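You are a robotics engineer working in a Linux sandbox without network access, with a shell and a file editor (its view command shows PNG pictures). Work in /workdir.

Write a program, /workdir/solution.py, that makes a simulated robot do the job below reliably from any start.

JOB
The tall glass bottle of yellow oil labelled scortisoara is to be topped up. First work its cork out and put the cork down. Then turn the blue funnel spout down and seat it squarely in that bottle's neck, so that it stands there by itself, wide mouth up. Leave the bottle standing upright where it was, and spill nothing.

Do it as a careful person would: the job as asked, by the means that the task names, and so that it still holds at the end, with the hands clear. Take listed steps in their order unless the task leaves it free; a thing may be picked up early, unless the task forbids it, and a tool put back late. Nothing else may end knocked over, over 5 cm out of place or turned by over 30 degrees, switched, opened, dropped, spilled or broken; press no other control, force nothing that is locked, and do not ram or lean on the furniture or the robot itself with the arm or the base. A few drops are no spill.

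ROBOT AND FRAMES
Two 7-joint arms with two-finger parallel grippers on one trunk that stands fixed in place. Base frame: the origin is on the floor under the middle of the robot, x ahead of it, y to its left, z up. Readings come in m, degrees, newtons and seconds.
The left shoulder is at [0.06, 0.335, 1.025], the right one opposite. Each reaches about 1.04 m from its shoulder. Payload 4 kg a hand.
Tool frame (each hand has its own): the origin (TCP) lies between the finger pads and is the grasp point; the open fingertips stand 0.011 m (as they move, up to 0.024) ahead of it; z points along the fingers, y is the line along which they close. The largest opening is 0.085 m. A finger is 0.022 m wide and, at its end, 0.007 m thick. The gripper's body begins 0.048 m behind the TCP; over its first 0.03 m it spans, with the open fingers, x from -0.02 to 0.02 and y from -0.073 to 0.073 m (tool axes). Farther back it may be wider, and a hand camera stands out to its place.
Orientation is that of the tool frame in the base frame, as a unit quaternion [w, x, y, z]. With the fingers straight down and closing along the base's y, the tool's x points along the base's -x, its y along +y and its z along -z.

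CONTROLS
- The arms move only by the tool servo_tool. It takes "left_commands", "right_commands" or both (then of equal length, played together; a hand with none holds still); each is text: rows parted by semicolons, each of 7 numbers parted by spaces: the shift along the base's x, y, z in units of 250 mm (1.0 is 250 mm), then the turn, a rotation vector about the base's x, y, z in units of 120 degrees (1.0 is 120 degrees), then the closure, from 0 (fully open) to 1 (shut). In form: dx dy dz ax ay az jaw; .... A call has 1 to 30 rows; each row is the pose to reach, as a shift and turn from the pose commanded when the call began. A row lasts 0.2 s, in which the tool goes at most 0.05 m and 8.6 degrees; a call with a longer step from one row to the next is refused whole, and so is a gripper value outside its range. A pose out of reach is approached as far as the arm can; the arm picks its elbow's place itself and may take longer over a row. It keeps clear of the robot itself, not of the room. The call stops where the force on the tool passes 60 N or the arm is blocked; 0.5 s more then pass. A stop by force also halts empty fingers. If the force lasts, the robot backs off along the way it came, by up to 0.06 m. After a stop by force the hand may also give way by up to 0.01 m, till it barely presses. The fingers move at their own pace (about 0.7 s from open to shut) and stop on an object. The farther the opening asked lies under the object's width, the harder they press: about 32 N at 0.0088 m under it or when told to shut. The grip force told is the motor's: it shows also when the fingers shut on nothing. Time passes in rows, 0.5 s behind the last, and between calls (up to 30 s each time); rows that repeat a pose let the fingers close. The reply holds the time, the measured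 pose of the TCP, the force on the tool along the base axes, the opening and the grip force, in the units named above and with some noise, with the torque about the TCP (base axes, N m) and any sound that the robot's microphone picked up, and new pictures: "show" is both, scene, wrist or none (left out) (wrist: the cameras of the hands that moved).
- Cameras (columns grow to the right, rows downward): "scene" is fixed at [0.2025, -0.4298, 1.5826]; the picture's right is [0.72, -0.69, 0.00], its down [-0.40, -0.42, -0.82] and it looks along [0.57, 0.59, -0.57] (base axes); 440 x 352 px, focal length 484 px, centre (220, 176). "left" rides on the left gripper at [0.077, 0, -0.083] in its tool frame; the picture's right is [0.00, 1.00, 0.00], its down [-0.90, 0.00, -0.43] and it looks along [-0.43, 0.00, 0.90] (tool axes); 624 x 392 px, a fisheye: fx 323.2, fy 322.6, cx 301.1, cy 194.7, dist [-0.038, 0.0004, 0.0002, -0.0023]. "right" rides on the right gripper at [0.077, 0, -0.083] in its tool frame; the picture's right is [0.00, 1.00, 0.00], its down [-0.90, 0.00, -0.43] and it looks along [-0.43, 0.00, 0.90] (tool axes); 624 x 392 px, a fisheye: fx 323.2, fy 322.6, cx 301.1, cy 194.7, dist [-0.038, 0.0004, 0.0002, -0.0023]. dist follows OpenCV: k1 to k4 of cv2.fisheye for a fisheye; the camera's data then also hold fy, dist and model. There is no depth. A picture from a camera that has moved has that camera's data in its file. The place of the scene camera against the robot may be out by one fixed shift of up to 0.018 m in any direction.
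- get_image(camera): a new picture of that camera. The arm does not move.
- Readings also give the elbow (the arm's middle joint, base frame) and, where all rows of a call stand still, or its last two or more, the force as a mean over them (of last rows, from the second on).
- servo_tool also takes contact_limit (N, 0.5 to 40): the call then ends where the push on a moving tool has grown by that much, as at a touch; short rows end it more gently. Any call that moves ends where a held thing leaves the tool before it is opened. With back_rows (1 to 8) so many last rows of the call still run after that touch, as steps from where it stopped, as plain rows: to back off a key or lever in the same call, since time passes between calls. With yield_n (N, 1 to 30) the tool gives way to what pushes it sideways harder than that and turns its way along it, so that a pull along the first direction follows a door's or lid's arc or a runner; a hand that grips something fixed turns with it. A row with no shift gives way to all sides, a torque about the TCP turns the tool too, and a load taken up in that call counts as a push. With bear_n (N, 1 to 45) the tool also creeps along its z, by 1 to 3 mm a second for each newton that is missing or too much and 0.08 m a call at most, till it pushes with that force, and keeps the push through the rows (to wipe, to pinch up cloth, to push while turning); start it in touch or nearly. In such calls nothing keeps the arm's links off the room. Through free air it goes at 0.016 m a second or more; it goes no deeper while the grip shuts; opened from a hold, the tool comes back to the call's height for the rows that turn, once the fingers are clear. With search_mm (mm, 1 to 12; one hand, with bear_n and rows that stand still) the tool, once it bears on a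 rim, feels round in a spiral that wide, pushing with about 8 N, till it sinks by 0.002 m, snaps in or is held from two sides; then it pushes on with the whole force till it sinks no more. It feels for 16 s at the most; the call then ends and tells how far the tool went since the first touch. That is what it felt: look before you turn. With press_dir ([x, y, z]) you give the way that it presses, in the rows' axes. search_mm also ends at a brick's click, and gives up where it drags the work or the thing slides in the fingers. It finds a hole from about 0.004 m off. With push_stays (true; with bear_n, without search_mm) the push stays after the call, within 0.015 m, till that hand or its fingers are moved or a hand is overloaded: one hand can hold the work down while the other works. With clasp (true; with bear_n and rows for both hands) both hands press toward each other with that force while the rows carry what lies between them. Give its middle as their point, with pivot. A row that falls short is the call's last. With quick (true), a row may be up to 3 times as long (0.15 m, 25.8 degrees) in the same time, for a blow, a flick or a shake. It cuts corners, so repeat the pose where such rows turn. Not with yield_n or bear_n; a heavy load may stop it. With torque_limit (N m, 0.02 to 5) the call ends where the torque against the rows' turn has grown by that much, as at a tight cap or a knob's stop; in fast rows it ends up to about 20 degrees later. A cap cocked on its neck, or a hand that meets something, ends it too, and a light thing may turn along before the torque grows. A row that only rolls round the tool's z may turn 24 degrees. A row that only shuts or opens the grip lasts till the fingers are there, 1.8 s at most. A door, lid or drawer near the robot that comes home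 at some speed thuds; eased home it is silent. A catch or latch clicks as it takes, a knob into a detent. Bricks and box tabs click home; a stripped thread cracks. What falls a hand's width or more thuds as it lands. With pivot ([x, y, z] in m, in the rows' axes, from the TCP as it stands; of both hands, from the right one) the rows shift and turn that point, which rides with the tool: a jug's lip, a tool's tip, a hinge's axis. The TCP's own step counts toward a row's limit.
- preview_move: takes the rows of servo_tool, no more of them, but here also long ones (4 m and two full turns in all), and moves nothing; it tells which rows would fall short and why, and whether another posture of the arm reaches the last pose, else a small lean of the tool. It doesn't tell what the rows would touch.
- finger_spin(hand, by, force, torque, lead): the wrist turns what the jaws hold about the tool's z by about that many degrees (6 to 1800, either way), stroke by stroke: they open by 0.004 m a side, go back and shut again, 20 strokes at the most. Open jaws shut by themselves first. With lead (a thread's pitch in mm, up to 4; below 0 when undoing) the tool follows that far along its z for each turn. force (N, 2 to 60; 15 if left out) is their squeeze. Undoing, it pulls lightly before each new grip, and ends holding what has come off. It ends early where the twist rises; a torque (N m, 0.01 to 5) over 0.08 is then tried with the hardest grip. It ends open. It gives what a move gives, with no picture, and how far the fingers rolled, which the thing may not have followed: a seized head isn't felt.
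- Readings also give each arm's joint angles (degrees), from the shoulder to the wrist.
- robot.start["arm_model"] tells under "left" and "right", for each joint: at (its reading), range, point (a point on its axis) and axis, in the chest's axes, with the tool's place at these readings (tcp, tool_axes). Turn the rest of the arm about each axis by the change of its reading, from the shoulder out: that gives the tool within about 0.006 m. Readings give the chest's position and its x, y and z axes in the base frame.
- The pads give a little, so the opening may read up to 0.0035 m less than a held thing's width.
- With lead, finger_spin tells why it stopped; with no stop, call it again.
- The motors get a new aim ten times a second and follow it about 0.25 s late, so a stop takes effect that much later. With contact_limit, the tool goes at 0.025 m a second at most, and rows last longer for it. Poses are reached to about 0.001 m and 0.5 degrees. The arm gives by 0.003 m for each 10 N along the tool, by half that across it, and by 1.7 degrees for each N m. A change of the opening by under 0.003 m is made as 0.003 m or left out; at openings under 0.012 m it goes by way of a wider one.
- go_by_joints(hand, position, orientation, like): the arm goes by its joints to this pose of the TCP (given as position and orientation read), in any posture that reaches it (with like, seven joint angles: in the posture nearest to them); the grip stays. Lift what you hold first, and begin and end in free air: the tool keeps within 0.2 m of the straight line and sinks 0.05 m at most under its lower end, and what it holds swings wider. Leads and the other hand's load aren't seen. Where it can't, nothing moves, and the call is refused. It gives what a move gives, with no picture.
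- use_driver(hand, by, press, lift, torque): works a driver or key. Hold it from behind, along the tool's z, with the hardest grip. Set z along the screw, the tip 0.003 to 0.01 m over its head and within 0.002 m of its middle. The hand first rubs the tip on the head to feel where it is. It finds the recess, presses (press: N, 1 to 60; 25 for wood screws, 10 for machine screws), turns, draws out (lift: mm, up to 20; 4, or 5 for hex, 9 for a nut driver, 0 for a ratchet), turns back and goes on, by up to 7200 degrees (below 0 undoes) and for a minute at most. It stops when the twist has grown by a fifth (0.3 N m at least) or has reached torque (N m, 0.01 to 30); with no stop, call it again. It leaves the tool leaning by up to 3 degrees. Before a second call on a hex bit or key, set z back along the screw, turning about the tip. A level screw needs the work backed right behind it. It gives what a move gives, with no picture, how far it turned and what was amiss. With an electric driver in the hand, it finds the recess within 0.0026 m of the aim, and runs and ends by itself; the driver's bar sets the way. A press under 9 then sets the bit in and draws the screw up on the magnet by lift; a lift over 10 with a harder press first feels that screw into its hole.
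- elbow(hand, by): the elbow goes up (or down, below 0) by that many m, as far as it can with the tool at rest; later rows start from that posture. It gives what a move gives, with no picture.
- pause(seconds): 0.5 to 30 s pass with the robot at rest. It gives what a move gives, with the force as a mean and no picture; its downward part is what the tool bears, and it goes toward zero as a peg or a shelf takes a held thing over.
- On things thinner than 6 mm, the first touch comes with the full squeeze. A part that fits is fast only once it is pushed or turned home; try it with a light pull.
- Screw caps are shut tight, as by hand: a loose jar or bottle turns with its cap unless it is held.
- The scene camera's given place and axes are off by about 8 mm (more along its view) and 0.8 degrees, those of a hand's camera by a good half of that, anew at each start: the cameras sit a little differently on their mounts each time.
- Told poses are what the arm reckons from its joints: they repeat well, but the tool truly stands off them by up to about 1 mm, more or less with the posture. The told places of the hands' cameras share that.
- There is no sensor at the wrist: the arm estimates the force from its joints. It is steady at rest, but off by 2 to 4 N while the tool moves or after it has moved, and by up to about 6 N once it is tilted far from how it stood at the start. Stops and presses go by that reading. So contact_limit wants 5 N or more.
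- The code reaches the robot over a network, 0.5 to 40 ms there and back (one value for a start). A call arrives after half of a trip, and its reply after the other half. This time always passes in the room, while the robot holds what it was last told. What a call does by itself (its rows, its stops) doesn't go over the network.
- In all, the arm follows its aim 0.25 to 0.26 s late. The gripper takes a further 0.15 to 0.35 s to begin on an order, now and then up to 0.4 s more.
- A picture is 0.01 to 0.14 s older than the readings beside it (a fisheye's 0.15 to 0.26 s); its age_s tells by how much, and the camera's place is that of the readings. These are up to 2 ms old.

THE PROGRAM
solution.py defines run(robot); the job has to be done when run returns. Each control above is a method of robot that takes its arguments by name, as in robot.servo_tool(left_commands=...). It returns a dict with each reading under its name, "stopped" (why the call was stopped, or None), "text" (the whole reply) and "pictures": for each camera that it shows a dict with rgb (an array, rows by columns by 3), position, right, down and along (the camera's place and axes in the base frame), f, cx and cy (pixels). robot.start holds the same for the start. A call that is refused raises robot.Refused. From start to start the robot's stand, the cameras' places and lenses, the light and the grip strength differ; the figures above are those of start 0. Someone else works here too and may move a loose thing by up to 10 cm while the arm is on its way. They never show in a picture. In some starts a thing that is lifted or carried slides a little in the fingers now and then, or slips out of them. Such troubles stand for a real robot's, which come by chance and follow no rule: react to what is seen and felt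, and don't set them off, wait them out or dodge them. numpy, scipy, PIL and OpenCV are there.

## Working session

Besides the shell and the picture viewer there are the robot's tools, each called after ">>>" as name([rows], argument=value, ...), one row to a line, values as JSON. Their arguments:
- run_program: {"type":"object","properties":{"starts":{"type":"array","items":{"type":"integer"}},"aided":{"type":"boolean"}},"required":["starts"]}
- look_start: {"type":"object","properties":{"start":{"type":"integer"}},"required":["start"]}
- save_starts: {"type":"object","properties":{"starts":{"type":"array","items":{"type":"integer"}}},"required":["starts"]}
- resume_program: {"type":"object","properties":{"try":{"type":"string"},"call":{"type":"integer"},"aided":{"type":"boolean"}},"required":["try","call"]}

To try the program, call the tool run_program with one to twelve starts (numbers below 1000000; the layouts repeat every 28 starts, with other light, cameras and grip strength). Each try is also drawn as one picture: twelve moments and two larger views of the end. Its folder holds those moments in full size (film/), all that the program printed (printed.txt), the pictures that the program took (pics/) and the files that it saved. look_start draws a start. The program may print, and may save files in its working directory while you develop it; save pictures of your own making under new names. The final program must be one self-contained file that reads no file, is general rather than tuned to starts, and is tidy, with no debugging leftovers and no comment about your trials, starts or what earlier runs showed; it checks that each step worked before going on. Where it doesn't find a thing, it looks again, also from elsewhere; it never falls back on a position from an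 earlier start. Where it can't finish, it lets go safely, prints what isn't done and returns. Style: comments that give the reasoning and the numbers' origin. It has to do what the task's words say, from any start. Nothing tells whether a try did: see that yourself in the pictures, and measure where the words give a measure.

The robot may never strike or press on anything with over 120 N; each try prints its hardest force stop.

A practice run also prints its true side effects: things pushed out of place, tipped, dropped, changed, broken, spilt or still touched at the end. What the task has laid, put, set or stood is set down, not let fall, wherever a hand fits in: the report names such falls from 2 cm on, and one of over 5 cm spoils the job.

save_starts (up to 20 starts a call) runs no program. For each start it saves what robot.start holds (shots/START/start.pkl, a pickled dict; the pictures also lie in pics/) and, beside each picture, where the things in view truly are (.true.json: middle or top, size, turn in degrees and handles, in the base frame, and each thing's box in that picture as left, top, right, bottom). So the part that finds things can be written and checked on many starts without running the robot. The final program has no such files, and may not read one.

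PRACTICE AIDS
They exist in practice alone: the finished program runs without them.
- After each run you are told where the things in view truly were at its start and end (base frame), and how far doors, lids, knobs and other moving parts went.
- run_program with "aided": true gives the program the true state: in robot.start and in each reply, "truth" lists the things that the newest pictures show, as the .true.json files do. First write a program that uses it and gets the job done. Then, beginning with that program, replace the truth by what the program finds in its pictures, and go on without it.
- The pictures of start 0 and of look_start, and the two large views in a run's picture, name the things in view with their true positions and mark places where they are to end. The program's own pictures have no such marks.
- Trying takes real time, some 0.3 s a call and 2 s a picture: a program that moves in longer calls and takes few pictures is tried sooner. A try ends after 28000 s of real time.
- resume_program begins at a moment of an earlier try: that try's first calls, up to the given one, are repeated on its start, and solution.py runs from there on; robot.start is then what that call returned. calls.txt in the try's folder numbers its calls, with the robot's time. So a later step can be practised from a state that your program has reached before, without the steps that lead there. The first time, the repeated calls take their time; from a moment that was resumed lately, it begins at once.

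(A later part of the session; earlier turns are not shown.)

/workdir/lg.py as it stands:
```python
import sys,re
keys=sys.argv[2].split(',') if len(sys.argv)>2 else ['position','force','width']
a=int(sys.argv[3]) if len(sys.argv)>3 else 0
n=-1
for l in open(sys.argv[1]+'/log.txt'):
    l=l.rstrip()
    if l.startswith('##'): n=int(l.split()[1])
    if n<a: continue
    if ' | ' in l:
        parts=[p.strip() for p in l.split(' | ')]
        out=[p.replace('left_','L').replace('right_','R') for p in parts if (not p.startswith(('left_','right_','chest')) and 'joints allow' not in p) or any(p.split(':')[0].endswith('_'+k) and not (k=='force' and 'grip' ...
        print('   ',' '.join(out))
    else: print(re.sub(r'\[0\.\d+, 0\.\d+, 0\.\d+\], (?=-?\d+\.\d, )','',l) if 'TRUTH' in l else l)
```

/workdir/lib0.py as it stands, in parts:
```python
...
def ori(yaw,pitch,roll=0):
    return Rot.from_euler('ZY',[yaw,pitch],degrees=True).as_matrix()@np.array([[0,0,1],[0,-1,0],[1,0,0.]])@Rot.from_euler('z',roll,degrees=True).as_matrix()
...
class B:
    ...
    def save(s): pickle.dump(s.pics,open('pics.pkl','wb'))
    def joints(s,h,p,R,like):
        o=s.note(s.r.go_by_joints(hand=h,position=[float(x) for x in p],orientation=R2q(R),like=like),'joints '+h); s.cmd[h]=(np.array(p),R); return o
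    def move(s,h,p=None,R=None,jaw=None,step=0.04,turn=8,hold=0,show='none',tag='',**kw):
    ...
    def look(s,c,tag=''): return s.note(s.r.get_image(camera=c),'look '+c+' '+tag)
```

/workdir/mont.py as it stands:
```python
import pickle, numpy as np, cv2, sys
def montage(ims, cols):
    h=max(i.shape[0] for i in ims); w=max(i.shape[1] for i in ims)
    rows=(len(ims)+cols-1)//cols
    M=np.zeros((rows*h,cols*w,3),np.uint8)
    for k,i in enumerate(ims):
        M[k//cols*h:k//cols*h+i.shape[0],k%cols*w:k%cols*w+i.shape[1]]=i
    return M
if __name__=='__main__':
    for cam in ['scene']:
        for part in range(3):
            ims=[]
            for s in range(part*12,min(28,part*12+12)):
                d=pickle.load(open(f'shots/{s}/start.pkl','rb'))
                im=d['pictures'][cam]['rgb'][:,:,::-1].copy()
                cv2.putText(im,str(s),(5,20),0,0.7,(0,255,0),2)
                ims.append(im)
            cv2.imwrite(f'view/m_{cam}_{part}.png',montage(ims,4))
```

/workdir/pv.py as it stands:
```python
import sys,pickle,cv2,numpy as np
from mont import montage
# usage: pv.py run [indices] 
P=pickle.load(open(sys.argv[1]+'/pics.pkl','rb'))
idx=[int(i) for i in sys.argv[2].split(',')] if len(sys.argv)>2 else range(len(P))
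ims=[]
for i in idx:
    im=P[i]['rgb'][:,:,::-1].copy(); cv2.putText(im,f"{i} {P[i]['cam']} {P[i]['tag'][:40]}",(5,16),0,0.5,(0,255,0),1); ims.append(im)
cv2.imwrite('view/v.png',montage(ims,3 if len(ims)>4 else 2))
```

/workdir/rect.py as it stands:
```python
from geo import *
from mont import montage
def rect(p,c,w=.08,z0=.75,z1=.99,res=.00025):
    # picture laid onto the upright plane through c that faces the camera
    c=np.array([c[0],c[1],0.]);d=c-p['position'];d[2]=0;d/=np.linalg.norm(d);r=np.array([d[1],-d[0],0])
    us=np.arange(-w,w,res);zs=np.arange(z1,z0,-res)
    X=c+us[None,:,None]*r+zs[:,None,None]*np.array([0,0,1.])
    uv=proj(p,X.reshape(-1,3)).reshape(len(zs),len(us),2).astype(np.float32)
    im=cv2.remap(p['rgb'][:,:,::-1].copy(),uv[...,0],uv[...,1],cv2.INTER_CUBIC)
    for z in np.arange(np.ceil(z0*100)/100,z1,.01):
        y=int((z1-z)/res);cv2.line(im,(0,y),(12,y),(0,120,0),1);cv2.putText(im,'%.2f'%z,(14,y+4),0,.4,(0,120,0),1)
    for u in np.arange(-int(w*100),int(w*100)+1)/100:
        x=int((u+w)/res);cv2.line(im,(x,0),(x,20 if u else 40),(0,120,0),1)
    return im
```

```bash
cd /workdir; python3 lg.py runs/006_start1 position,force,width 5; python3 pv.py runs/006_start1 4,5,6,7,8,9,10,14,18
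```

```text
## 5 move left  [0.8274 0.0408 0.86  ]
    t: 20.8 Lposition: [0.8272, 0.0406, 0.86] Lforce: [1.8, -1.3, -0.2] Lwidth: 0.085 Rposition: [0.6, -0.22, 1.06] Rforce: [-5.4, -1.1, 1.4] Rwidth: 0.085
    TRUTH [('oil bottle', [0.889, -0.038, 0.855], -52.0, 0), ('funnel', [0.88, 0.14, 0.812], -90.0, 0), ('cork', [0.889, -0.038, 0.963], -52.0, 0)]
## 6 move left  [ 0.889 -0.038  0.86 ]
    t: 22.5 Lposition: [0.8887, -0.0377, 0.8598] Lforce: [1.7, 0.4, -1.0] Lwidth: 0.085 Rposition: [0.5999, -0.22, 1.0601] Rforce: [-5.5, -1.3, 1.3] Rwidth: 0.085
    TRUTH [('oil bottle', [0.889, -0.038, 0.855], -52.0, 0), ('funnel', [0.88, 0.14, 0.812], -90.0, 0), ('cork', [0.889, -0.038, 0.963], -52.0, 0)]
## 7 move left  [ 0.889 -0.038  0.86 ]
    t: 24.4 Lposition: [0.8891, -0.0375, 0.861] Lforce: [3.0, 0.8, 1.1] Lwidth: 0.046 Rposition: [0.5999, -0.22, 1.06] Rforce: [-5.7, -1.2, 1.7] Rwidth: 0.085
    TRUTH [('oil bottle', [0.888, -0.04, 0.856], -53.0, 0), ('funnel', [0.88, 0.14, 0.812], -90.0, 0), ('cork', [0.888, -0.04, 0.964], -53.0, 0)]
## 8 look right
    taken
    TRUTH [('oil bottle', [0.888, -0.04, 0.856], -53.0, 0), ('funnel', [0.88, 0.14, 0.812], -90.0, 0), ('cork', [0.888, -0.04, 0.964], -53.0, 0)]
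## 9 move right  [ 0.8293 -0.054   1.0129]
    t: 26.6 Lposition: [0.8888, -0.0377, 0.8611] Lforce: [3.6, 1.3, 1.6] Lwidth: 0.046 Rposition: [0.8294, -0.0542, 1.0139] Rforce: [-3.5, -1.0, 1.3] Rwidth: 0.0472
    TRUTH [('oil bottle', [0.888, -0.04, 0.856], -52.0, 0), ('funnel', [0.88, 0.14, 0.812], -90.0, 0), ('cork', [0.888, -0.04, 0.964], -52.0, 0)]
## 10 move right  [ 0.8856 -0.0389  0.9819]
    t: 28.3 Lposition: [0.889, -0.0376, 0.861] Lforce: [2.9, 0.7, 1.6] Lwidth: 0.046 Rposition: [0.8855, -0.039, 0.9815] Rforce: [-3.0, -0.8, 1.4] Rwidth: 0.0472
    TRUTH [('oil bottle', [0.888, -0.04, 0.856], -53.0, 0), ('funnel', [0.88, 0.14, 0.812], -90.0, 0), ('cork', [0.888, -0.04, 0.964], -53.0, 0)]
## 11 move right  [ 0.8856 -0.0389  0.9819]
    t: 30.2 Lposition: [0.8889, -0.0371, 0.861] Lforce: [2.9, 0.8, 1.5] Lwidth: 0.046 Rposition: [0.886, -0.0396, 0.9821] Rforce: [-3.0, -2.7, 2.0] Rwidth: 0.0215
    TRUTH [('oil bottle', [0.888, -0.039, 0.856], -52.0, 0), ('funnel', [0.88, 0.14, 0.812], -90.0, 0), ('cork', [0.888, -0.039, 0.964], -53.0, 0)]
## 12 move right pull [ 0.8856 -0.0389  0.9849]
    t: 32.8 Lposition: [0.8889, -0.0373, 0.861] Lforce: [3.2, 0.4, 1.7] Lwidth: 0.0456 Rposition: [0.8857, -0.0397, 0.9829] Rforce: [-3.4, -0.2, 3.9] Rwidth: 0.0215 heard: pop
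    TRUTH [('oil bottle', [0.888, -0.04, 0.856], -52.0, 0), ('funnel', [0.88, 0.14, 0.812], -90.0, 0), ('cork', [0.888, -0.039, 0.965], -53.0, 0)]
## 13 move right pull [ 0.8856 -0.0389  0.9879]
    t: 35.3 Lposition: [0.8888, -0.0372, 0.861] Lforce: [2.2, 0.2, 1.2] Lwidth: 0.0456 Rposition: [0.8857, -0.0385, 0.9869] Rforce: [-2.8, -2.6, 0.7] Rwidth: 0.0215
    TRUTH [('oil bottle', [0.888, -0.04, 0.856], -52.0, 0), ('funnel', [0.88, 0.14, 0.812], -90.0, 0), ('cork', [0.888, -0.038, 0.968], -53.0, 0)]
## 14 move right pull [ 0.8856 -0.0389  0.9909]
    t: 37.1 Lposition: [0.8888, -0.0374, 0.861] Lforce: [2.7, -0.1, 1.3] Lwidth: 0.0456 Rposition: [0.8859, -0.0388, 0.991] Rforce: [-2.6, -1.0, 0.6] Rwidth: 0.0215
    TRUTH [('oil bottle', [0.888, -0.04, 0.856], -52.0, 0), ('funnel', [0.88, 0.14, 0.812], -90.0, 0), ('cork', [0.888, -0.038, 0.972], -53.0, 0)]
## 15 move right pull [ 0.8856 -0.0389  0.9939]
    t: 38.8 Lposition: [0.8888, -0.0375, 0.861] Lforce: [2.8, -0.3, 1.3] Lwidth: 0.0456 Rposition: [0.8856, -0.0385, 0.9939] Rforce: [-3.5, -0.3, 0.5] Rwidth: 0.0215
    TRUTH [('oil bottle', [0.888, -0.04, 0.856], -52.0, 0), ('funnel', [0.88, 0.14, 0.812], -90.0, 0), ('cork', [0.888, -0.038, 0.975], -53.0, 0)]
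## 16 move right pull [ 0.8856 -0.0389  0.9969]
    t: 40.5 Lposition: [0.8888, -0.0375, 0.861] Lforce: [2.9, -0.4, 1.4] Lwidth: 0.0456 Rposition: [0.8854, -0.0388, 0.9964] Rforce: [-3.2, -0.5, 0.8] Rwidth: 0.0215
    TRUTH [('oil bottle', [0.888, -0.04, 0.856], -52.0, 0), ('funnel', [0.88, 0.14, 0.812], -90.0, 0), ('cork', [0.887, -0.038, 0.978], -53.0, 0)]
## 17 move right pull [ 0.8856 -0.0389  0.9999]
    t: 42.3 Lposition: [0.8888, -0.0375, 0.861] Lforce: [2.6, -0.4, 1.5] Lwidth: 0.0456 Rposition: [0.8851, -0.0379, 0.9996] Rforce: [-2.5, 0.0, 1.5] Rwidth: 0.0215
    TRUTH [('oil bottle', [0.888, -0.04, 0.856], -52.0, 0), ('funnel', [0.88, 0.14, 0.812], -90.0, 0), ('cork', [0.887, -0.038, 0.981], -53.0, 0)]
## 18 move right pull [ 0.8856 -0.0389  1.0029]
    t: 44.0 Lposition: [0.8888, -0.0375, 0.861] Lforce: [3.0, -0.1, 1.5] Lwidth: 0.0456 Rposition: [0.8857, -0.0386, 1.0026] Rforce: [-2.8, -0.7, 0.5] Rwidth: 0.0215
    TRUTH [('oil bottle', [0.888, -0.04, 0.856], -52.0, 0), ('funnel', [0.88, 0.14, 0.812], -90.0, 0), ('cork', [0.888, -0.038, 0.984], -53.0, 0)]
## 19 look left
    taken
    TRUTH [('oil bottle', [0.888, -0.04, 0.856], -52.0, 0), ('funnel', [0.88, 0.14, 0.812], -90.0, 0), ('cork', [0.888, -0.038, 0.984], -53.0, 0)]
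```

View /workdir/view/v.png

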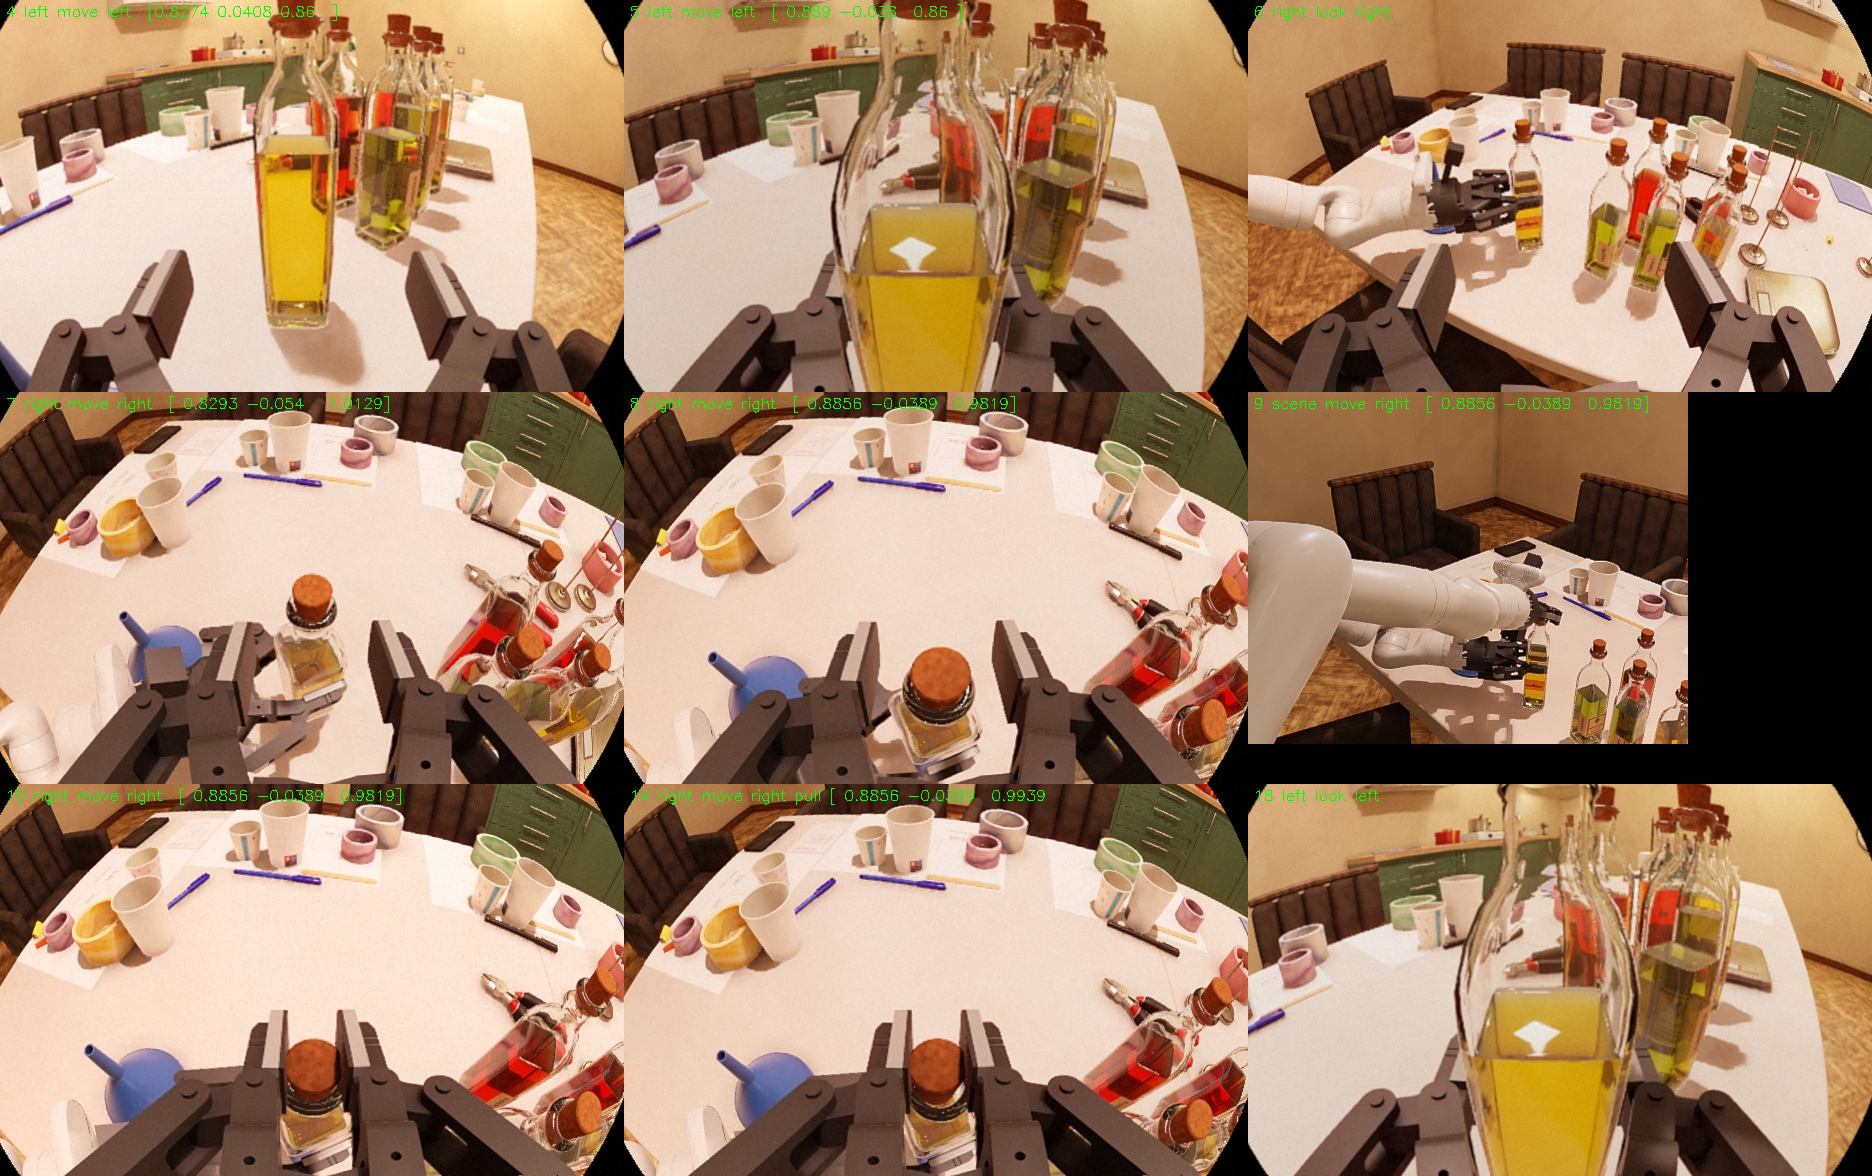

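```bash
cd /workdir; cat lib0.py > solution.py; cat >> solution.py <<'E'
Z=np.array([0,0,1.])
def run(robot):
    b=B(robot)
    try: go(b)
    finally: b.save()
def go(b):
    T=lambda n: np.array(b.truth[n]['centre'])
    b.joints('left',[.6,.22,1.06],ori(-20,10),[20,37,1,132,-4,-69,0])
    b.joints('right',[.6,-.22,1.06],ori(25,10),[20,37,1,132,-4,-69,0])
    b.look('left');b.look('right')
    for k in range(3):
        B0=T('oil bottle'); yaw=b.truth['oil bottle']['yaw']; yaw=(yaw+35+45)%90-45-35
        R=ori(yaw,0); b.move('left',[*(B0-R[:,2]*.10)[:2],.95],R,show='wrist')
        b.move('left',[*(B0-R[:,2]*.10)[:2],.86],R,show='wrist')
        if np.linalg.norm(B0-T('oil bottle'))<.004: break
    RL=R
    b.move('left',[*B0[:2],.86],R,step=.02,show='wrist')
    b.move('left',jaw=1,hold=3)
    b.look('right')
    B0=T('oil bottle')
    C=np.array([*B0[:2],.98]); R=ori(15,28)
    b.move('right',C-R[:,2]*.07,R,jaw=.45,show='wrist')
    b.move('right',C-R[:,2]*.004,R,step=.015)
    b.move('right',jaw=1,hold=3)
    p=b.cmd['right'][0].copy()
    b.move('right',p+Z*.02,step=.002,show='wrist',tag='pull')
    b.move('right',p+Z*.03-[.07,.02,0],show='wrist')
    D=np.array([.78,B0[1]-.05,.83])
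    b.move('right',[*D[:2],.95]); b.move('right',D,show='wrist')
    b.move('right',[*D[:2],.78],step=.005,contact_limit=5,show='wrist')
    b.move('right',jaw=.5,hold=2,show='wrist')
    b.move('right',b.cmd['right'][0]-R[:,2]*.05+Z*.02,show='wrist')
    b.move('right',[.74,B0[1]-.12,1.0],ori(35,10),jaw=0,show='wrist')
    b.move('left',jaw=0,hold=2)
    b.move('left',[*(B0-RL[:,2]*.10)[:2],.86],step=.02,show='wrist')
    b.look('right')
    b.move('left',[*(B0-RL[:,2]*.10)[:2],.96],show='wrist')
    for k in range(3):
        F=T('funnel'); a=np.radians(b.truth['funnel']['yaw']); F[:2]-=.01*np.array([np.cos(a),np.sin(a)]); F0=T('funnel')
        R=ori(-25,0)
        b.move('left',[*(F-R[:,2]*.10)[:2],.96],R,show='wrist')
        b.move('left',[*(F-R[:,2]*.09)[:2],.87],R,show='wrist')
        b.move('left',[*(F-R[:,2]*.06)[:2],.837],R,jaw=.4,show='wrist')
        if np.linalg.norm(F0-T('funnel'))<.004: break
    b.move('left',[*(F-R[:,2]*.005)[:2],.837],R,step=.015,show='wrist')
    b.move('left',jaw=1,hold=3,show='wrist')
    b.move('left',b.cmd['left'][0]+Z*.07,step=.02,show='wrist')
    s=-1 if b.last['left_joint angles'][6]>0 else 1
    b.move('left',R=ori(-25,0,90*s),show='wrist')
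    b.move('left',R=ori(-25,0,180*s),show='wrist')
    b.look('right')
    R=b.cmd['left'][1]
    b.move('left',b.cmd['left'][0]*[1,1,0]+Z*1.015,show='wrist')
    B0=T('oil bottle')
    b.move('left',[*(B0-R[:,2]*.005)[:2],1.012],step=.02,hold=2,show='both')
    b.look('right')
    b.move('left',[*(B0-R[:,2]*.005)[:2],.974],step=.004,contact_limit=6,show='wrist')
    b.look('right')
    for j in (.8,.75,.7,.6,.5,.4,.2):
        b.move('left',jaw=j,hold=1,show='wrist')
    b.look('right')
    b.move('left',b.cmd['left'][0]-R[:,2]*.1,step=.015,show='both')
    b.look('right')
E
```

```text
(no output)
```

>>> run_program(starts=[1], aided=true)

```text
start 1: the program ran to its end; ended at 80 s after 48 calls; force stops 0; side effects: none; picture: runs/007_start1/film.png
truly, at the start (base frame, m): oil bottle middle [0.889, -0.038, 0.855], turned -52.0 degrees; funnel middle [0.88, 0.14, 0.812], turned -90.0 degrees
truly, at the end (base frame, m): oil bottle middle [0.888, -0.041, 0.855], turned -53.0 degrees; funnel middle [1.061, -0.02, 0.775], turned 66.0 degrees; cork middle [0.883, -0.176, 0.964], turned -16.0 degrees; cork middle [0.884, -0.253, 0.963], turned -1.0 degrees; oil bottle middle [0.883, -0.176, 0.856], turned -16.0 degrees; cork middle [0.889, -0.331, 0.965], turned -36.0 degrees; cork middle [0.97, -0.216, 0.968], turned -15.0 degrees; oil bottle middle [0.884, -0.253, 0.855], turned -1.0 degrees; cork middle [0.783, -0.089, 0.764], turned -53.0 degrees; cork middle [0.95, -0.336, 0.966], turned -35.0 degrees; oil bottle middle [0.889, -0.331, 0.856], turned -36.0 degrees; oil bottle middle [0.97, -0.216, 0.858], turned -15.0 degrees; oil bottle middle [0.95, -0.336, 0.857], turned -35.0 degrees; tare button middle [0.829,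 -0.469, 0.769], slid to -0.0 (shut 0.0, open 0.001); scale power button middle [0.926, -0.456, 0.769], slid to -0.0 (shut 0.0, open 0.001); pliers handle middle [1.071, -0.327, 0.762], turned to -0.0 degrees (shut 0.0, open 7.0)
truly, parts that move: tare button slides from 0 (shut) to 1 (open) mm: -0 at the start, -0 to -0 on the way, -0 at the end; pliers handle turns from 0 (shut) to 7 (open) degrees: -0 at the start, -0 to -0 on the way, -0 at the end; scale power button slides from 0 (shut) to 1 (open) mm: -0 at the start, -0 to -0 on the way, -0 at the end
```

```bash
cd /workdir; python3 lg.py runs/007_start1 position,force,width 14 | sed -e 's/Rposition.*Rwidth: 0.085//' -e "s/, ('cork.*//" | cut -c1-260 | grep -v taken | tail -75; python3 -c "
import pickle
for i,p in enumerate(pickle.load(open('runs/007_start1/pics.pkl','rb'))): print(i,p['cam'][0],p['tag'][5:],end='; ')"
```

```text
## 22 move left  [0.8264 0.0388 0.86  ]
    t: 46.2 Lposition: [0.826, 0.0393, 0.8602] Lforce: [2.2, -1.7, -0.9] Lwidth: 0.085 
    TRUTH [('oil bottle', [0.888, -0.041, 0.855], -53.0, 0), ('funnel', [0.88, 0.14, 0.812], -90.0, 0)
## 23 look right
    TRUTH [('oil bottle', [0.888, -0.041, 0.855], -53.0, 0), ('funnel', [0.88, 0.14, 0.812], -90.0, 0)
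## 24 move left  [0.8264 0.0388 0.96  ]
    t: 47.5 Lposition: [0.8263, 0.0391, 0.9604] Lforce: [1.5, -0.3, -1.9] Lwidth: 0.085 
    TRUTH [('oil bottle', [0.888, -0.041, 0.855], -53.0, 0), ('funnel', [0.88, 0.14, 0.812], -90.0, 0)
## 25 move left  [0.7894 0.1923 0.96  ]
    t: 49.0 Lposition: [0.7888, 0.1924, 0.9599] Lforce: [2.4, -0.7, -1.2] Lwidth: 0.085 
    TRUTH [('oil bottle', [0.888, -0.041, 0.855], -53.0, 0), ('funnel', [0.88, 0.14, 0.812], -90.0, 0)
## 26 move left  [0.7984 0.188  0.87  ]
    t: 50.1 Lposition: [0.7986, 0.1878, 0.8705] Lforce: [3.0, 1.0, -0.6] Lwidth: 0.085 
    TRUTH [('oil bottle', [0.888, -0.041, 0.855], -53.0, 0), ('funnel', [0.88, 0.14, 0.812], -90.0, 0)
## 27 move left  [0.8256 0.1754 0.837 ]
    t: 51.5 Lposition: [0.8257, 0.1754, 0.8364] Lforce: [2.1, -0.2, -0.8] Lwidth: 0.0511 
    TRUTH [('oil bottle', [0.888, -0.041, 0.855], -53.0, 0), ('funnel', [0.88, 0.14, 0.812], -90.0, 0)
## 28 move left  [0.8755 0.1521 0.837 ]
    t: 52.9 Lposition: [0.8754, 0.1518, 0.8369] Lforce: [1.9, 2.0, -1.0] Lwidth: 0.0511 
    TRUTH [('oil bottle', [0.888, -0.041, 0.855], -53.0, 0), ('funnel', [0.88, 0.14, 0.812], -90.0, 0)
## 29 move left  [0.8755 0.1521 0.837 ]
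    t: 54.8 Lposition: [0.8756, 0.152, 0.8373] Lforce: [2.6, 1.0, 0.7] Lwidth: 0.0179 
    TRUTH [('oil bottle', [0.888, -0.041, 0.855], -53.0, 0), ('funnel', [0.879, 0.138, 0.812], -90.0, 0)
## 30 move left  [0.8755 0.1521 0.907 ]
    t: 56.2 Lposition: [0.875, 0.1515, 0.9072] Lforce: [2.6, 1.0, -1.9] Lwidth: 0.0179 
    TRUTH [('oil bottle', [0.888, -0.041, 0.855], -53.0, 0), ('funnel', [0.879, 0.138, 0.882], -90.0, 0)
## 31 move left  [0.8755 0.1521 0.907 ]
    t: 59.1 Lposition: [0.8753, 0.1519, 0.9071] Lforce: [2.1, 0.5, -1.5] Lwidth: 0.0179 
    TRUTH [('oil bottle', [0.888, -0.041, 0.855], -53.0, 0), ('funnel', [0.894, 0.169, 0.899], -25.0, 90)
## 32 move left  [0.8755 0.1521 0.907 ]
    t: 62.0 Lposition: [0.8754, 0.1518, 0.9073] Lforce: [2.2, 0.5, -1.8] Lwidth: 0.0179 
    TRUTH [('oil bottle', [0.888, -0.041, 0.855], -53.0, 0), ('funnel', [0.887, 0.154, 0.933], 40.0, 180)
## 33 look right
    TRUTH [('oil bottle', [0.888, -0.041, 0.855], -53.0, 0), ('funnel', [0.887, 0.154, 0.933], 40.0, 180)
## 34 move left  [0.8755 0.1521 1.015 ]
    t: 63.2 Lposition: [0.875, 0.1522, 1.0152] Lforce: [3.0, 1.2, -2.9] Lwidth: 0.0179 
    TRUTH [('oil bottle', [0.888, -0.041, 0.855], -53.0, 0), ('funnel', [0.887, 0.155, 1.041], 40.0, 180)
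## 35 move left  [ 0.8835 -0.0389  1.012 ]
    t: 66.2 Lposition: [0.8829, -0.0387, 1.0118] Lforce: [1.8, 0.7, -1.3] Lwidth: 0.0179 
    TRUTH [('oil bottle', [0.888, -0.041, 0.855], -53.0, 0), ('funnel', [0.894, -0.036, 1.037], 40.0, 180)
## 36 look right
    TRUTH [('oil bottle', [0.888, -0.041, 0.855], -53.0, 0), ('funnel', [0.894, -0.036, 1.037], 40.0, 180)
## 37 move left  [ 0.8835 -0.0389  0.974 ]
    t: 68.1 Lposition: [0.8832, -0.0393, 0.9978] Lforce: [2.3, 0.6, -0.9] Lwidth: 0.0179  stopped in row 7 (left hand): the force on the tool changed by as much as was asked; the commanded pose now lies on the row's line, as far along as the tool got
    TRUTH [('oil bottle', [0.888, -0.041, 0.855], -53.0, 0), ('funnel', [0.894, -0.037, 1.023], 40.0, 180)
## 38 look right
    TRUTH [('oil bottle', [0.888, -0.041, 0.855], -53.0, 0), ('funnel', [0.894, -0.037, 1.023], 40.0, 180)
## 39 move left  [ 0.8832 -0.0393  0.9978]
    t: 69.6 Lposition: [0.8831, -0.0393, 0.9974] Lforce: [2.6, 0.9, -0.8] Lwidth: 0.0183 
    TRUTH [('oil bottle', [0.888, -0.041, 0.855], -53.0, 0), ('funnel', [0.907, -0.043, 1.02], 75.0, 147)
## 40 move left  [ 0.8832 -0.0393  0.9978]
    t: 71.0 Lposition: [0.8832, -0.0391, 0.9982] Lforce: [2.7, 0.8, -1.4] Lwidth: 0.0211  heard: thud
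    TRUTH [('oil bottle', [0.888, -0.041, 0.855], -53.0, 0), ('funnel', [1.061, -0.02, 0.775], 67.0, 113)
## 41 move left  [ 0.8832 -0.0393  0.9978]
    t: 72.4 Lposition: [0.8834, -0.0389, 0.9973] Lforce: [2.8, -0.1, -0.8] Lwidth: 0.0261 
    TRUTH [('oil bottle', [0.888, -0.041, 0.855], -53.0, 0), ('funnel', [1.061, -0.02, 0.775], 66.0, 113)
## 42 move left  [ 0.8832 -0.0393  0.9978]
    t: 73.7 Lposition: [0.8834, -0.0389, 0.9974] Lforce: [2.9, -0.2, -0.7] Lwidth: 0.0339 
    TRUTH [('oil bottle', [0.888, -0.041, 0.855], -53.0, 0), ('funnel', [1.061, -0.02, 0.775], 66.0, 113)
## 43 move left  [ 0.8832 -0.0393  0.9978]
    t: 75.1 Lposition: [0.8834, -0.0389, 0.9974] Lforce: [3.0, -0.2, -0.7] Lwidth: 0.0429 
    TRUTH [('oil bottle', [0.888, -0.041, 0.855], -53.0, 0), ('funnel', [1.061, -0.02, 0.775], 66.0, 113)
## 44 move left  [ 0.8832 -0.0393  0.9978]
    t: 76.2 Lposition: [0.8834, -0.0389, 0.9974] Lforce: [2.7, -0.3, -0.8] Lwidth: 0.0507 
    TRUTH [('oil bottle', [0.888, -0.041, 0.855], -53.0, 0), ('funnel', [1.061, -0.02, 0.775], 66.0, 113)
## 45 move left  [ 0.8832 -0.0393  0.9978]
    t: 77.7 Lposition: [0.8834, -0.0389, 0.9974] Lforce: [2.9, -0.4, -0.5] Lwidth: 0.0679 
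    TRUTH [('oil bottle', [0.888, -0.041, 0.855], -53.0, 0), ('funnel', [1.061, -0.02, 0.775], 66.0, 113)
## 46 look right
    TRUTH [('oil bottle', [0.888, -0.041, 0.855], -53.0, 0), ('funnel', [1.061, -0.02, 0.775], 66.0, 113)
## 47 move left  [0.7926 0.003  0.9978]
    t: 79.7 Lposition: [0.7926, 0.0031, 0.9984] Lforce: [2.6, 0.2, -1.4] Lwidth: 0.0679 
    TRUTH [('oil bottle', [0.888, -0.041, 0.855], -53.0, 0), ('funnel', [1.061, -0.02, 0.775], 66.0, 113)
## 48 look right
    TRUTH [('oil bottle', [0.888, -0.041, 0.855], -53.0, 0), ('funnel', [1.061, -0.02, 0.775], 66.0, 113)
0 s ; 1 r ; 2 l ; 3 l left ; 4 r right ; 5 l left  [0.8274 0.0408 0.95  ]; 6 l left  [0.8274 0.0408 0.86  ]; 7 l left  [ 0.889 -0.038  0.86 ]; 8 r right ; 9 r right  [ 0.8283 -0.056   1.0129]; 10 r right pull [ 0.8846 -0.0409  1.0019]; 11 r right  [ 0.8146 -0.0609  1.0119]; 12 r right  [ 0.78 -0.09  0.83]; 13 r right  [ 0.78 -0.09  0.78]; 14 r right  [ 0.78 -0.09  0.78]; 15 r right  [ 0.7374 -0.1014  0.8235]; 16 r right  [ 0.74 -0.16  1.  ]; 17 l left  [0.8264 0.0388 0.86  ]; 18 r right ; 19 l left  [0.8264 0.0388 0.96  ]; 20 l left  [0.7894 0.1923 0.96  ]; 21 l left  [0.7984 0.188  0.87  ]; 22 l left  [0.8256 0.1754 0.837 ]; 23 l left  [0.8755 0.1521 0.837 ]; 24 l left  [0.8755 0.1521 0.837 ]; 25 l left  [0.8755 0.1521 0.907 ]; 26 l left  [0.8755 0.1521 0.907 ]; 27 l left  [0.8755 0.1521 0.907 ]; 28 r right ; 29 l left  [0.8755 0.1521 1.015 ]; 30 s left  [ 0.8835 -0.0389  1.012 ]; 31 l left  [ 0.8835 -0.0389  1.012 ]; 32 r right ; 33 l left  [ 0.8835 -0.0389  0.974 ]; 34 r right ; 35 l left  [ 0.8832 -0.0393  0.9978]; 36 l left  [ 0.8832 -0.0393  0.9978]; 37 l left  [ 0.8832 -0.0393  0.9978]; 38 l left  [ 0.8832 -0.0393  0.9978]; 39 l left  [ 0.8832 -0.0393  0.9978]; 40 l left  [ 0.8832 -0.0393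  0.9978]; 41 l left  [ 0.8832 -0.0393  0.9978]; 42 r right ; 43 s left  [0.7926 0.003  0.9978]; 44 l left  [0.7926 0.003  0.9978]; 45 r right ; 
```

```bash
cd /workdir; python3 pv.py runs/007_start1 13,15,18,24,28,31,32,34,45
```

```text
(no output)
```

View /workdir/view/v.png

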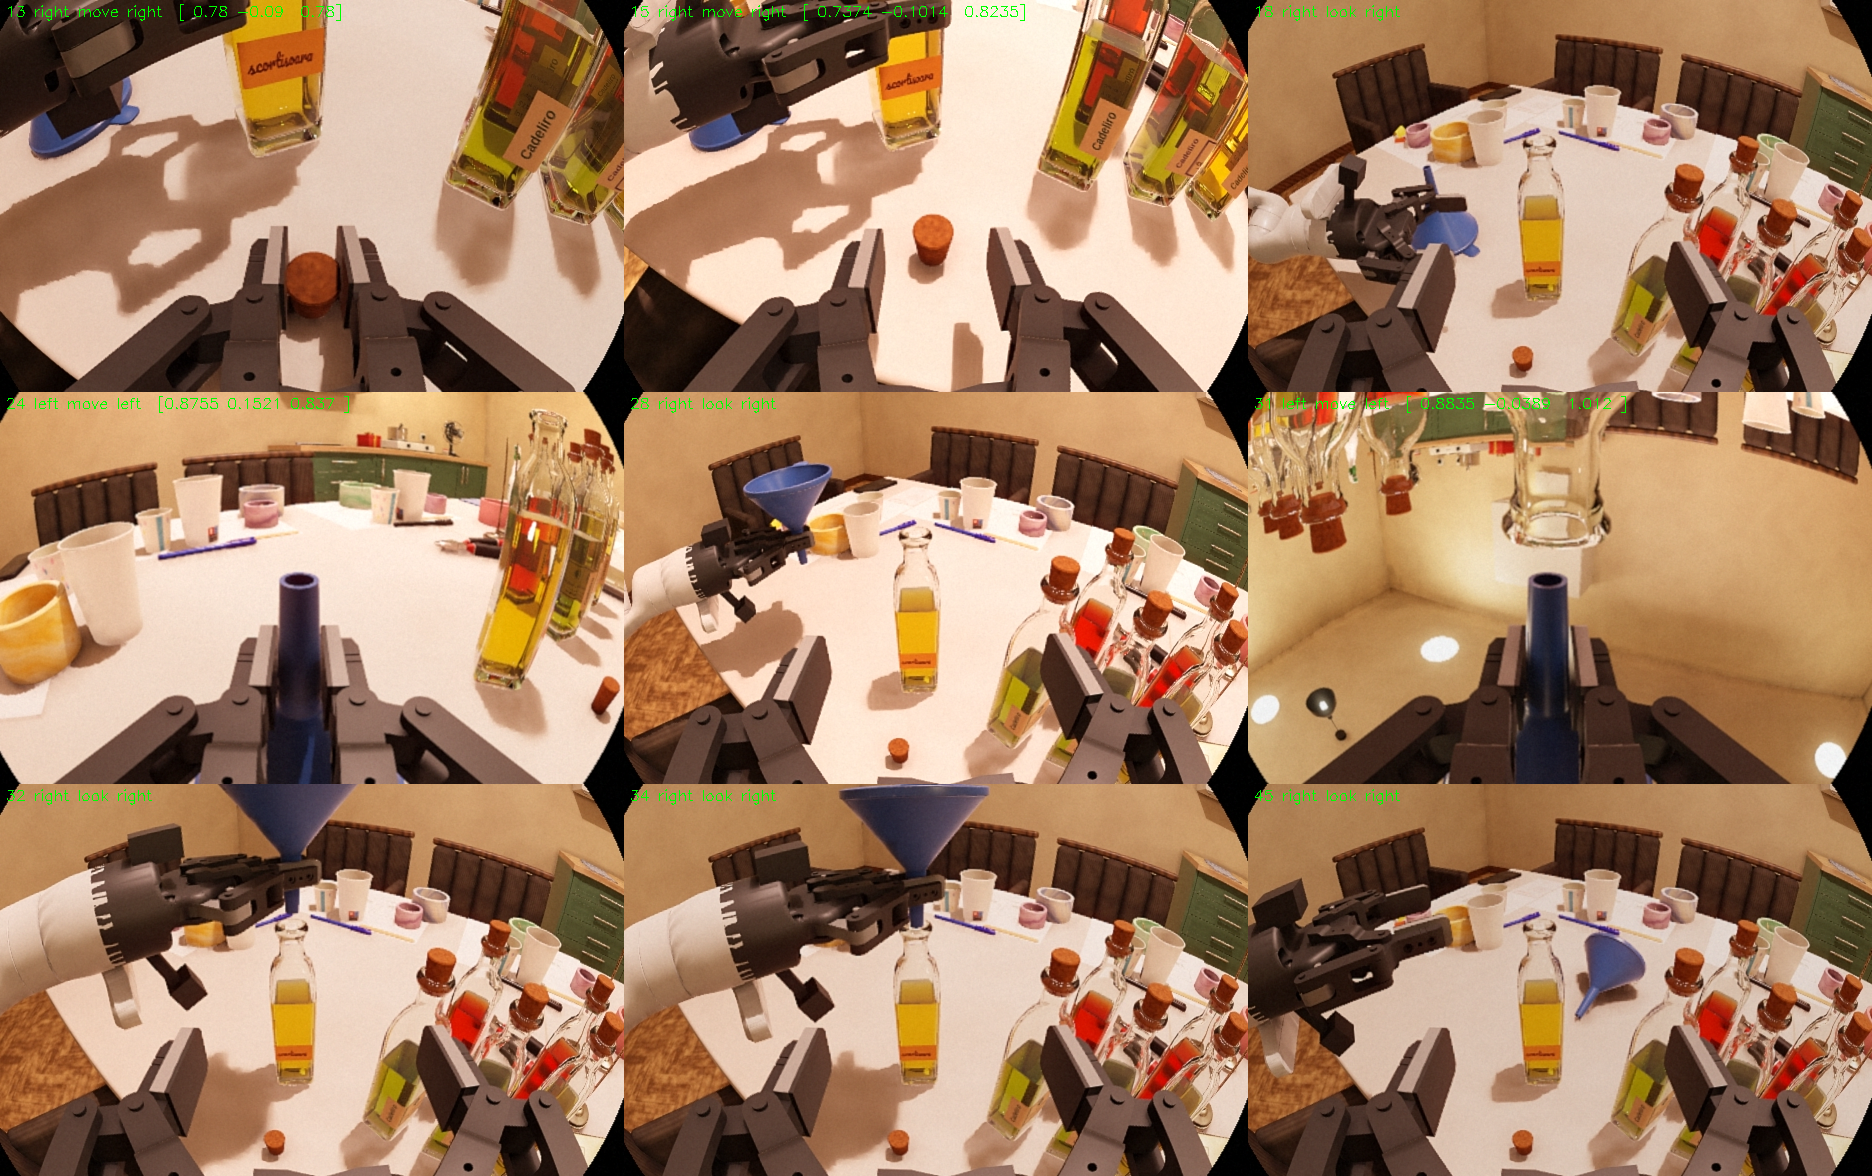

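```bash
cd /workdir; cut -c1-110 runs/007_start1/calls.txt | sed -n '30,40p'; python3 lg.py runs/007_start1 position,force,width 14 | sed -e 's/Lposition.*Lwidth: 0.04[0-9]*//' | head -14 | cut -c1-250
cat lib0.py > solution.py; cat >> solution.py <<'E'
Z=np.array([0,0,1.])
def run(robot):
    b=B(robot)
    try: go(b)
    finally: b.save()
def go(b):
    b.jaw['left']=1
    R=ori(-25,0,180); p0=np.array([0.8835,-0.0389,1.004])
    b.move('right',[.80,-.14,.97],ori(45,0),show='wrist')
    lat=np.array([.4226,.9063,0]); fw=R[:,2]
    c=p0-lat*.0027
    for dl,df in [(0,0),(.001,0),(.002,0),(-.001,0),(-.002,0),(-.003,0),(0,.001),(0,.002),(0,.003),(0,-.001),(0,-.002),(0,-.003)]:
        p=c+lat*dl+fw*df
        b.move('left',p,R,hold=3,show='wrist',tag='above'); b.look('right')
        o=b.move('left',p-Z*.029,step=.004,contact_limit=5)
        print(dl,df,o['left_position'],o['left_force'],bool(o['stopped']),[(t['name'],t['centre'],t['tilt']) for t in b.truth.values() if t['name'] in('funnel','oil bottle')])
        b.move('left',p,R,step=.01)
E
```

```text
30 56.2 s servo_tool
31 59.1 s servo_tool
32 62.0 s servo_tool
33 62.1 s get_image
34 63.2 s servo_tool
35 66.2 s servo_tool
36 66.2 s get_image
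37 68.1 s servo_tool
38 68.2 s get_image
39 69.6 s servo_tool
40 71.0 s servo_tool
## 14 move right  [ 0.8146 -0.0609  1.0119]
    t: 33.8  Rposition: [0.8147, -0.0614, 1.0117] Rforce: [-3.4, -2.1, 1.8] Rwidth: 0.0215
    TRUTH [('oil bottle', [0.888, -0.041, 0.855], -53.0, 0), ('funnel', [0.88, 0.14, 0.812], -90.0, 0), ('cork', [0.818, -0.061, 0.993], -53.0, 1)]
## 15 move right  [ 0.78 -0.09  0.95]
    t: 34.7  Rposition: [0.7795, -0.0903, 0.9505] Rforce: [-3.2, 0.2, 1.3] Rwidth: 0.0215
    TRUTH [('oil bottle', [0.888, -0.041, 0.855], -53.0, 0), ('funnel', [0.88, 0.14, 0.812], -90.0, 0), ('cork', [0.783, -0.09, 0.932], -53.0, 0)]
## 16 move right  [ 0.78 -0.09  0.83]
    t: 35.8  Rposition: [0.7805, -0.0897, 0.8308] Rforce: [-3.4, -1.4, 0.9] Rwidth: 0.0215
    TRUTH [('oil bottle', [0.888, -0.041, 0.855], -53.0, 0), ('funnel', [0.88, 0.14, 0.812], -90.0, 0), ('cork', [0.784, -0.089, 0.812], -53.0, 0)]
## 17 move right  [ 0.78 -0.09  0.78]
    t: 38.4  Rposition: [0.7804, -0.0897, 0.7829] Rforce: [-5.4, -1.5, 3.9] Rwidth: 0.0215
    TRUTH [('oil bottle', [0.888, -0.041, 0.855], -53.0, 0), ('funnel', [0.88, 0.14, 0.812], -90.0, 0), ('cork', [0.783, -0.089, 0.765], -53.0, 0)]
## 18 move right  [ 0.78 -0.09  0.78]
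    t: 40.3  Rposition: [0.7803, -0.0897, 0.783] Rforce: [-3.9, -0.9, 0.2] Rwidth: 0.0425
```

>>> resume_program(try="007_start1", call=36, aided=true)

```text
start 1: the program ran to its end; ended at 109 s after 49 calls; force stops 0; side effects: funnel is still touched; picture: runs/008_start1/film.png
truly, at the start (base frame, m): oil bottle middle [0.889, -0.038, 0.855], turned -52.0 degrees; funnel middle [0.88, 0.14, 0.812], turned -90.0 degrees
truly, at the end (base frame, m): oil bottle middle [0.888, -0.041, 0.855], turned -53.0 degrees; funnel middle [0.891, -0.038, 1.03], turned 40.0 degrees; cork middle [0.883, -0.176, 0.964], turned -16.0 degrees; cork middle [0.884, -0.253, 0.963], turned -1.0 degrees; oil bottle middle [0.883, -0.176, 0.856], turned -16.0 degrees; cork middle [0.97, -0.216, 0.968], turned -15.0 degrees; oil bottle middle [0.884, -0.253, 0.855], turned -1.0 degrees; cork middle [0.889, -0.331, 0.965], turned -36.0 degrees; oil bottle middle [0.97, -0.216, 0.858], turned -15.0 degrees; oil bottle middle [0.889, -0.331, 0.856], turned -36.0 degrees; oil bottle middle [0.95, -0.336, 0.857], turned -35.0 degrees; pliers handle middle [1.071, -0.327, 0.762], turned to -0.0 degrees (shut 0.0, open 7.0); tall paper cup middle [1.098, 0.252, 0.801], turned -22.0 degrees; pliers middle [1.11, -0.325, 0.761], turned 60.0 degrees
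truly, parts that move: tare button slides from 0 (shut) to 1 (open) mm: -0 at the start, -0 to -0 on the way, -0 at the end; pliers handle turns from 0 (shut) to 7 (open) degrees: -0 at the start, -0 to -0 on the way, -0 at the end; scale power button slides from 0 (shut) to 1 (open) mm: -0 at the start, -0 to -0 on the way, -0 at the end
0 0 [0.8829, -0.0417, 0.9981] [3.1, 0.7, 0.9] True [('oil bottle', [0.888, -0.041, 0.855], 0), ('funnel', [0.894, -0.039, 1.024], 180)]
0.001 0 [0.8826, -0.0401, 0.9981] [1.9, 0.5, -0.1] True [('oil bottle', [0.888, -0.041, 0.855], 0), ('funnel', [0.894, -0.038, 1.024], 180)]
0.002 0 [0.8829, -0.0393, 0.998] [2.2, -0.2, 0.2] True [('oil bottle', [0.888, -0.041, 0.855], 0), ('funnel', [0.894, -0.037, 1.023], 180)]
-0.001 0 [0.8823, -0.0424, 0.998] [1.7, 0.1, 1.6] True [('oil bottle', [0.888, -0.041, 0.855], 0), ('funnel', [0.893, -0.04, 1.024], 180)]
-0.002 0 [0.8814, -0.0432, 0.998] [2.1, 1.0, 1.7] True [('oil bottle', [0.888, -0.041, 0.855], 0), ('funnel', [0.893, -0.041, 1.024], 180)]
-0.003 0 [0.8808, -0.0438, 0.9979] [2.1, 1.6, 0.9] True [('oil bottle', [0.888, -0.041, 0.855], 0), ('funnel', [0.892, -0.041, 1.023], 180)]
0 0.001 [0.8836, -0.0424, 0.9981] [3.4, -0.3, 0.4] True [('oil bottle', [0.888, -0.041, 0.855], 0), ('funnel', [0.895, -0.04, 1.024], 180)]
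0 0.002 [0.8843, -0.0415, 0.998] [2.1, 1.2, 1.1] True [('oil bottle', [0.888, -0.041, 0.855], 0), ('funnel', [0.895, -0.039, 1.024], 180)]
0 0.003 [0.8854, -0.0429, 0.998] [1.5, 0.5, 0.2] True [('oil bottle', [0.888, -0.041, 0.855], 0), ('funnel', [0.896, -0.04, 1.024], 180)]
0 -0.001 [0.8814, -0.0412, 0.9979] [2.7, 0.4, 1.6] True [('oil bottle', [0.888, -0.041, 0.855], 0), ('funnel', [0.892, -0.039, 1.024], 180)]
0 -0.002 [0.8802, -0.0406, 0.9978] [2.6, 0.1, 0.3] True [('oil bottle', [0.888, -0.041, 0.855], 0), ('funnel', [0.891, -0.038, 1.024], 180)]
0 -0.003 [0.8798, -0.0397, 0.9977] [1.8, 0.6, -0.6] True [('oil bottle', [0.888, -0.041, 0.855], 0), ('funnel', [0.891, -0.037, 1.024], 180)]
```

```bash
cd /workdir; python3 -c "
from rect import *
P=pickle.load(open('runs/008_start1/pics.pkl','rb'))
for i,p in enumerate(P[:5]): print(i,p['cam'],p['tag'],p['position'])
L=[p for p in P if p['cam']=='left' and 'above' in p['tag']];R=[p for p in P if p['cam']=='right' and 'look' in p['tag']][-12:]
ims=[rect(p,[.888,-.041],.028,.93,.99,.00012) for p in (L[0],L[5],L[8],L[11],R[0],R[5],R[8],R[11])]
cv2.imwrite('view/v.png',montage(ims,4))
"; python3 lg.py runs/008_start1 position,force,width | head -20 | cut -c1-330
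```

```text
0 right start [ 0.683  -0.1993  1.0901]
1 right move right  [ 0.8  -0.14  0.97] [ 0.7422 -0.199   1.0478]
2 left move left above [ 0.8824 -0.0413  1.004 ] [ 0.8094 -0.0057  0.9268]
3 right look right  [ 0.7418 -0.199   1.0479]
4 left move left above [ 0.8828 -0.0404  1.004 ] [ 0.8093 -0.0042  0.9263]
## 0 start
    taken
    TRUTH [('oil bottle', [0.888, -0.041, 0.855], -53.0, 0), ('funnel', [0.894, -0.036, 1.037], 40.0, 180), ('cork', [0.783, -0.089, 0.764], -53.0, 0)]
## 1 move right  [ 0.8  -0.14  0.97]
    t: 67.1 Lposition: [0.883, -0.0386, 1.012] Lforce: [1.8, 1.2, -2.2] Lwidth: 0.0179 Rposition: [0.801, -0.1397, 0.9707] Rforce: [-3.7, -0.1, -0.1] Rwidth: 0.085
    TRUTH [('oil bottle', [0.888, -0.041, 0.855], -53.0, 0), ('funnel', [0.894, -0.036, 1.038], 40.0, 180), ('cork', [0.783, -0.089, 0.764], -53.0, 0)]
## 2 move left above [ 0.8824 -0.0413  1.004 ]
    t: 68.5 Lposition: [0.8831, -0.0415, 1.004] Lforce: [2.4, 0.7, -1.9] Lwidth: 0.0179 Rposition: [0.8008, -0.1398, 0.9707] Rforce: [-4.2, -0.4, -0.6] Rwidth: 0.085
    TRUTH [('oil bottle', [0.888, -0.041, 0.855], -53.0, 0), ('funnel', [0.894, -0.039, 1.03], 40.0, 180), ('cork', [0.783, -0.089, 0.764], -53.0, 0)]
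## 3 look right
    taken
    TRUTH [('oil bottle', [0.888, -0.041, 0.855], -53.0, 0), ('funnel', [0.894, -0.039, 1.03], 40.0, 180), ('cork', [0.783, -0.089, 0.764], -53.0, 0)]
## 4 move left  [ 0.8824 -0.0413  0.975 ]
    t: 69.9 Lposition: [0.8829, -0.0417, 0.9981] Lforce: [3.1, 0.7, 0.9] Lwidth: 0.0179 Rposition: [0.8008, -0.1398, 0.9706] Rforce: [-4.2, -0.6, -0.6] Rwidth: 0.085 stopped in row 4 (left hand): the force on the tool changed by as much as was asked; the commanded pose now lies on the row's line, as far along as the tool got
    TRUTH [('oil bottle', [0.888, -0.041, 0.855], -53.0, 0), ('funnel', [0.894, -0.039, 1.024], 40.0, 180), ('cork', [0.783, -0.089, 0.764], -53.0, 0)]
## 5 move left  [ 0.8824 -0.0413  1.004 ]
    t: 70.6 Lposition: [0.8818, -0.0406, 1.003] Lforce: [3.0, 0.5, -2.8] Lwidth: 0.0179 Rposition: [0.8007, -0.1397, 0.9706] Rforce: [-4.3, -0.3, -0.6] Rwidth: 0.085
    TRUTH [('oil bottle', [0.888, -0.041, 0.855], -53.0, 0), ('funnel', [0.893, -0.038, 1.029], 40.0, 180), ('cork', [0.783, -0.089, 0.764], -53.0, 0)]
## 6 move left above [ 0.8828 -0.0404  1.004 ]
    t: 71.9 Lposition: [0.8829, -0.0403, 1.0035] Lforce: [2.4, -0.5, -3.4] Lwidth: 0.0179 Rposition: [0.8008, -0.1397, 0.9707] Rforce: [-4.2, -0.3, -0.7] Rwidth: 0.085Traceback (most recent call last):
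  File "/workdir/lg.py", line 12, in <module>
    print('   ',' '.join(out))
    ~~~~~^^^^^^^^^^^^^^^^^^^^^
BrokenPipeError: [Errno 32] Broken pipe
```

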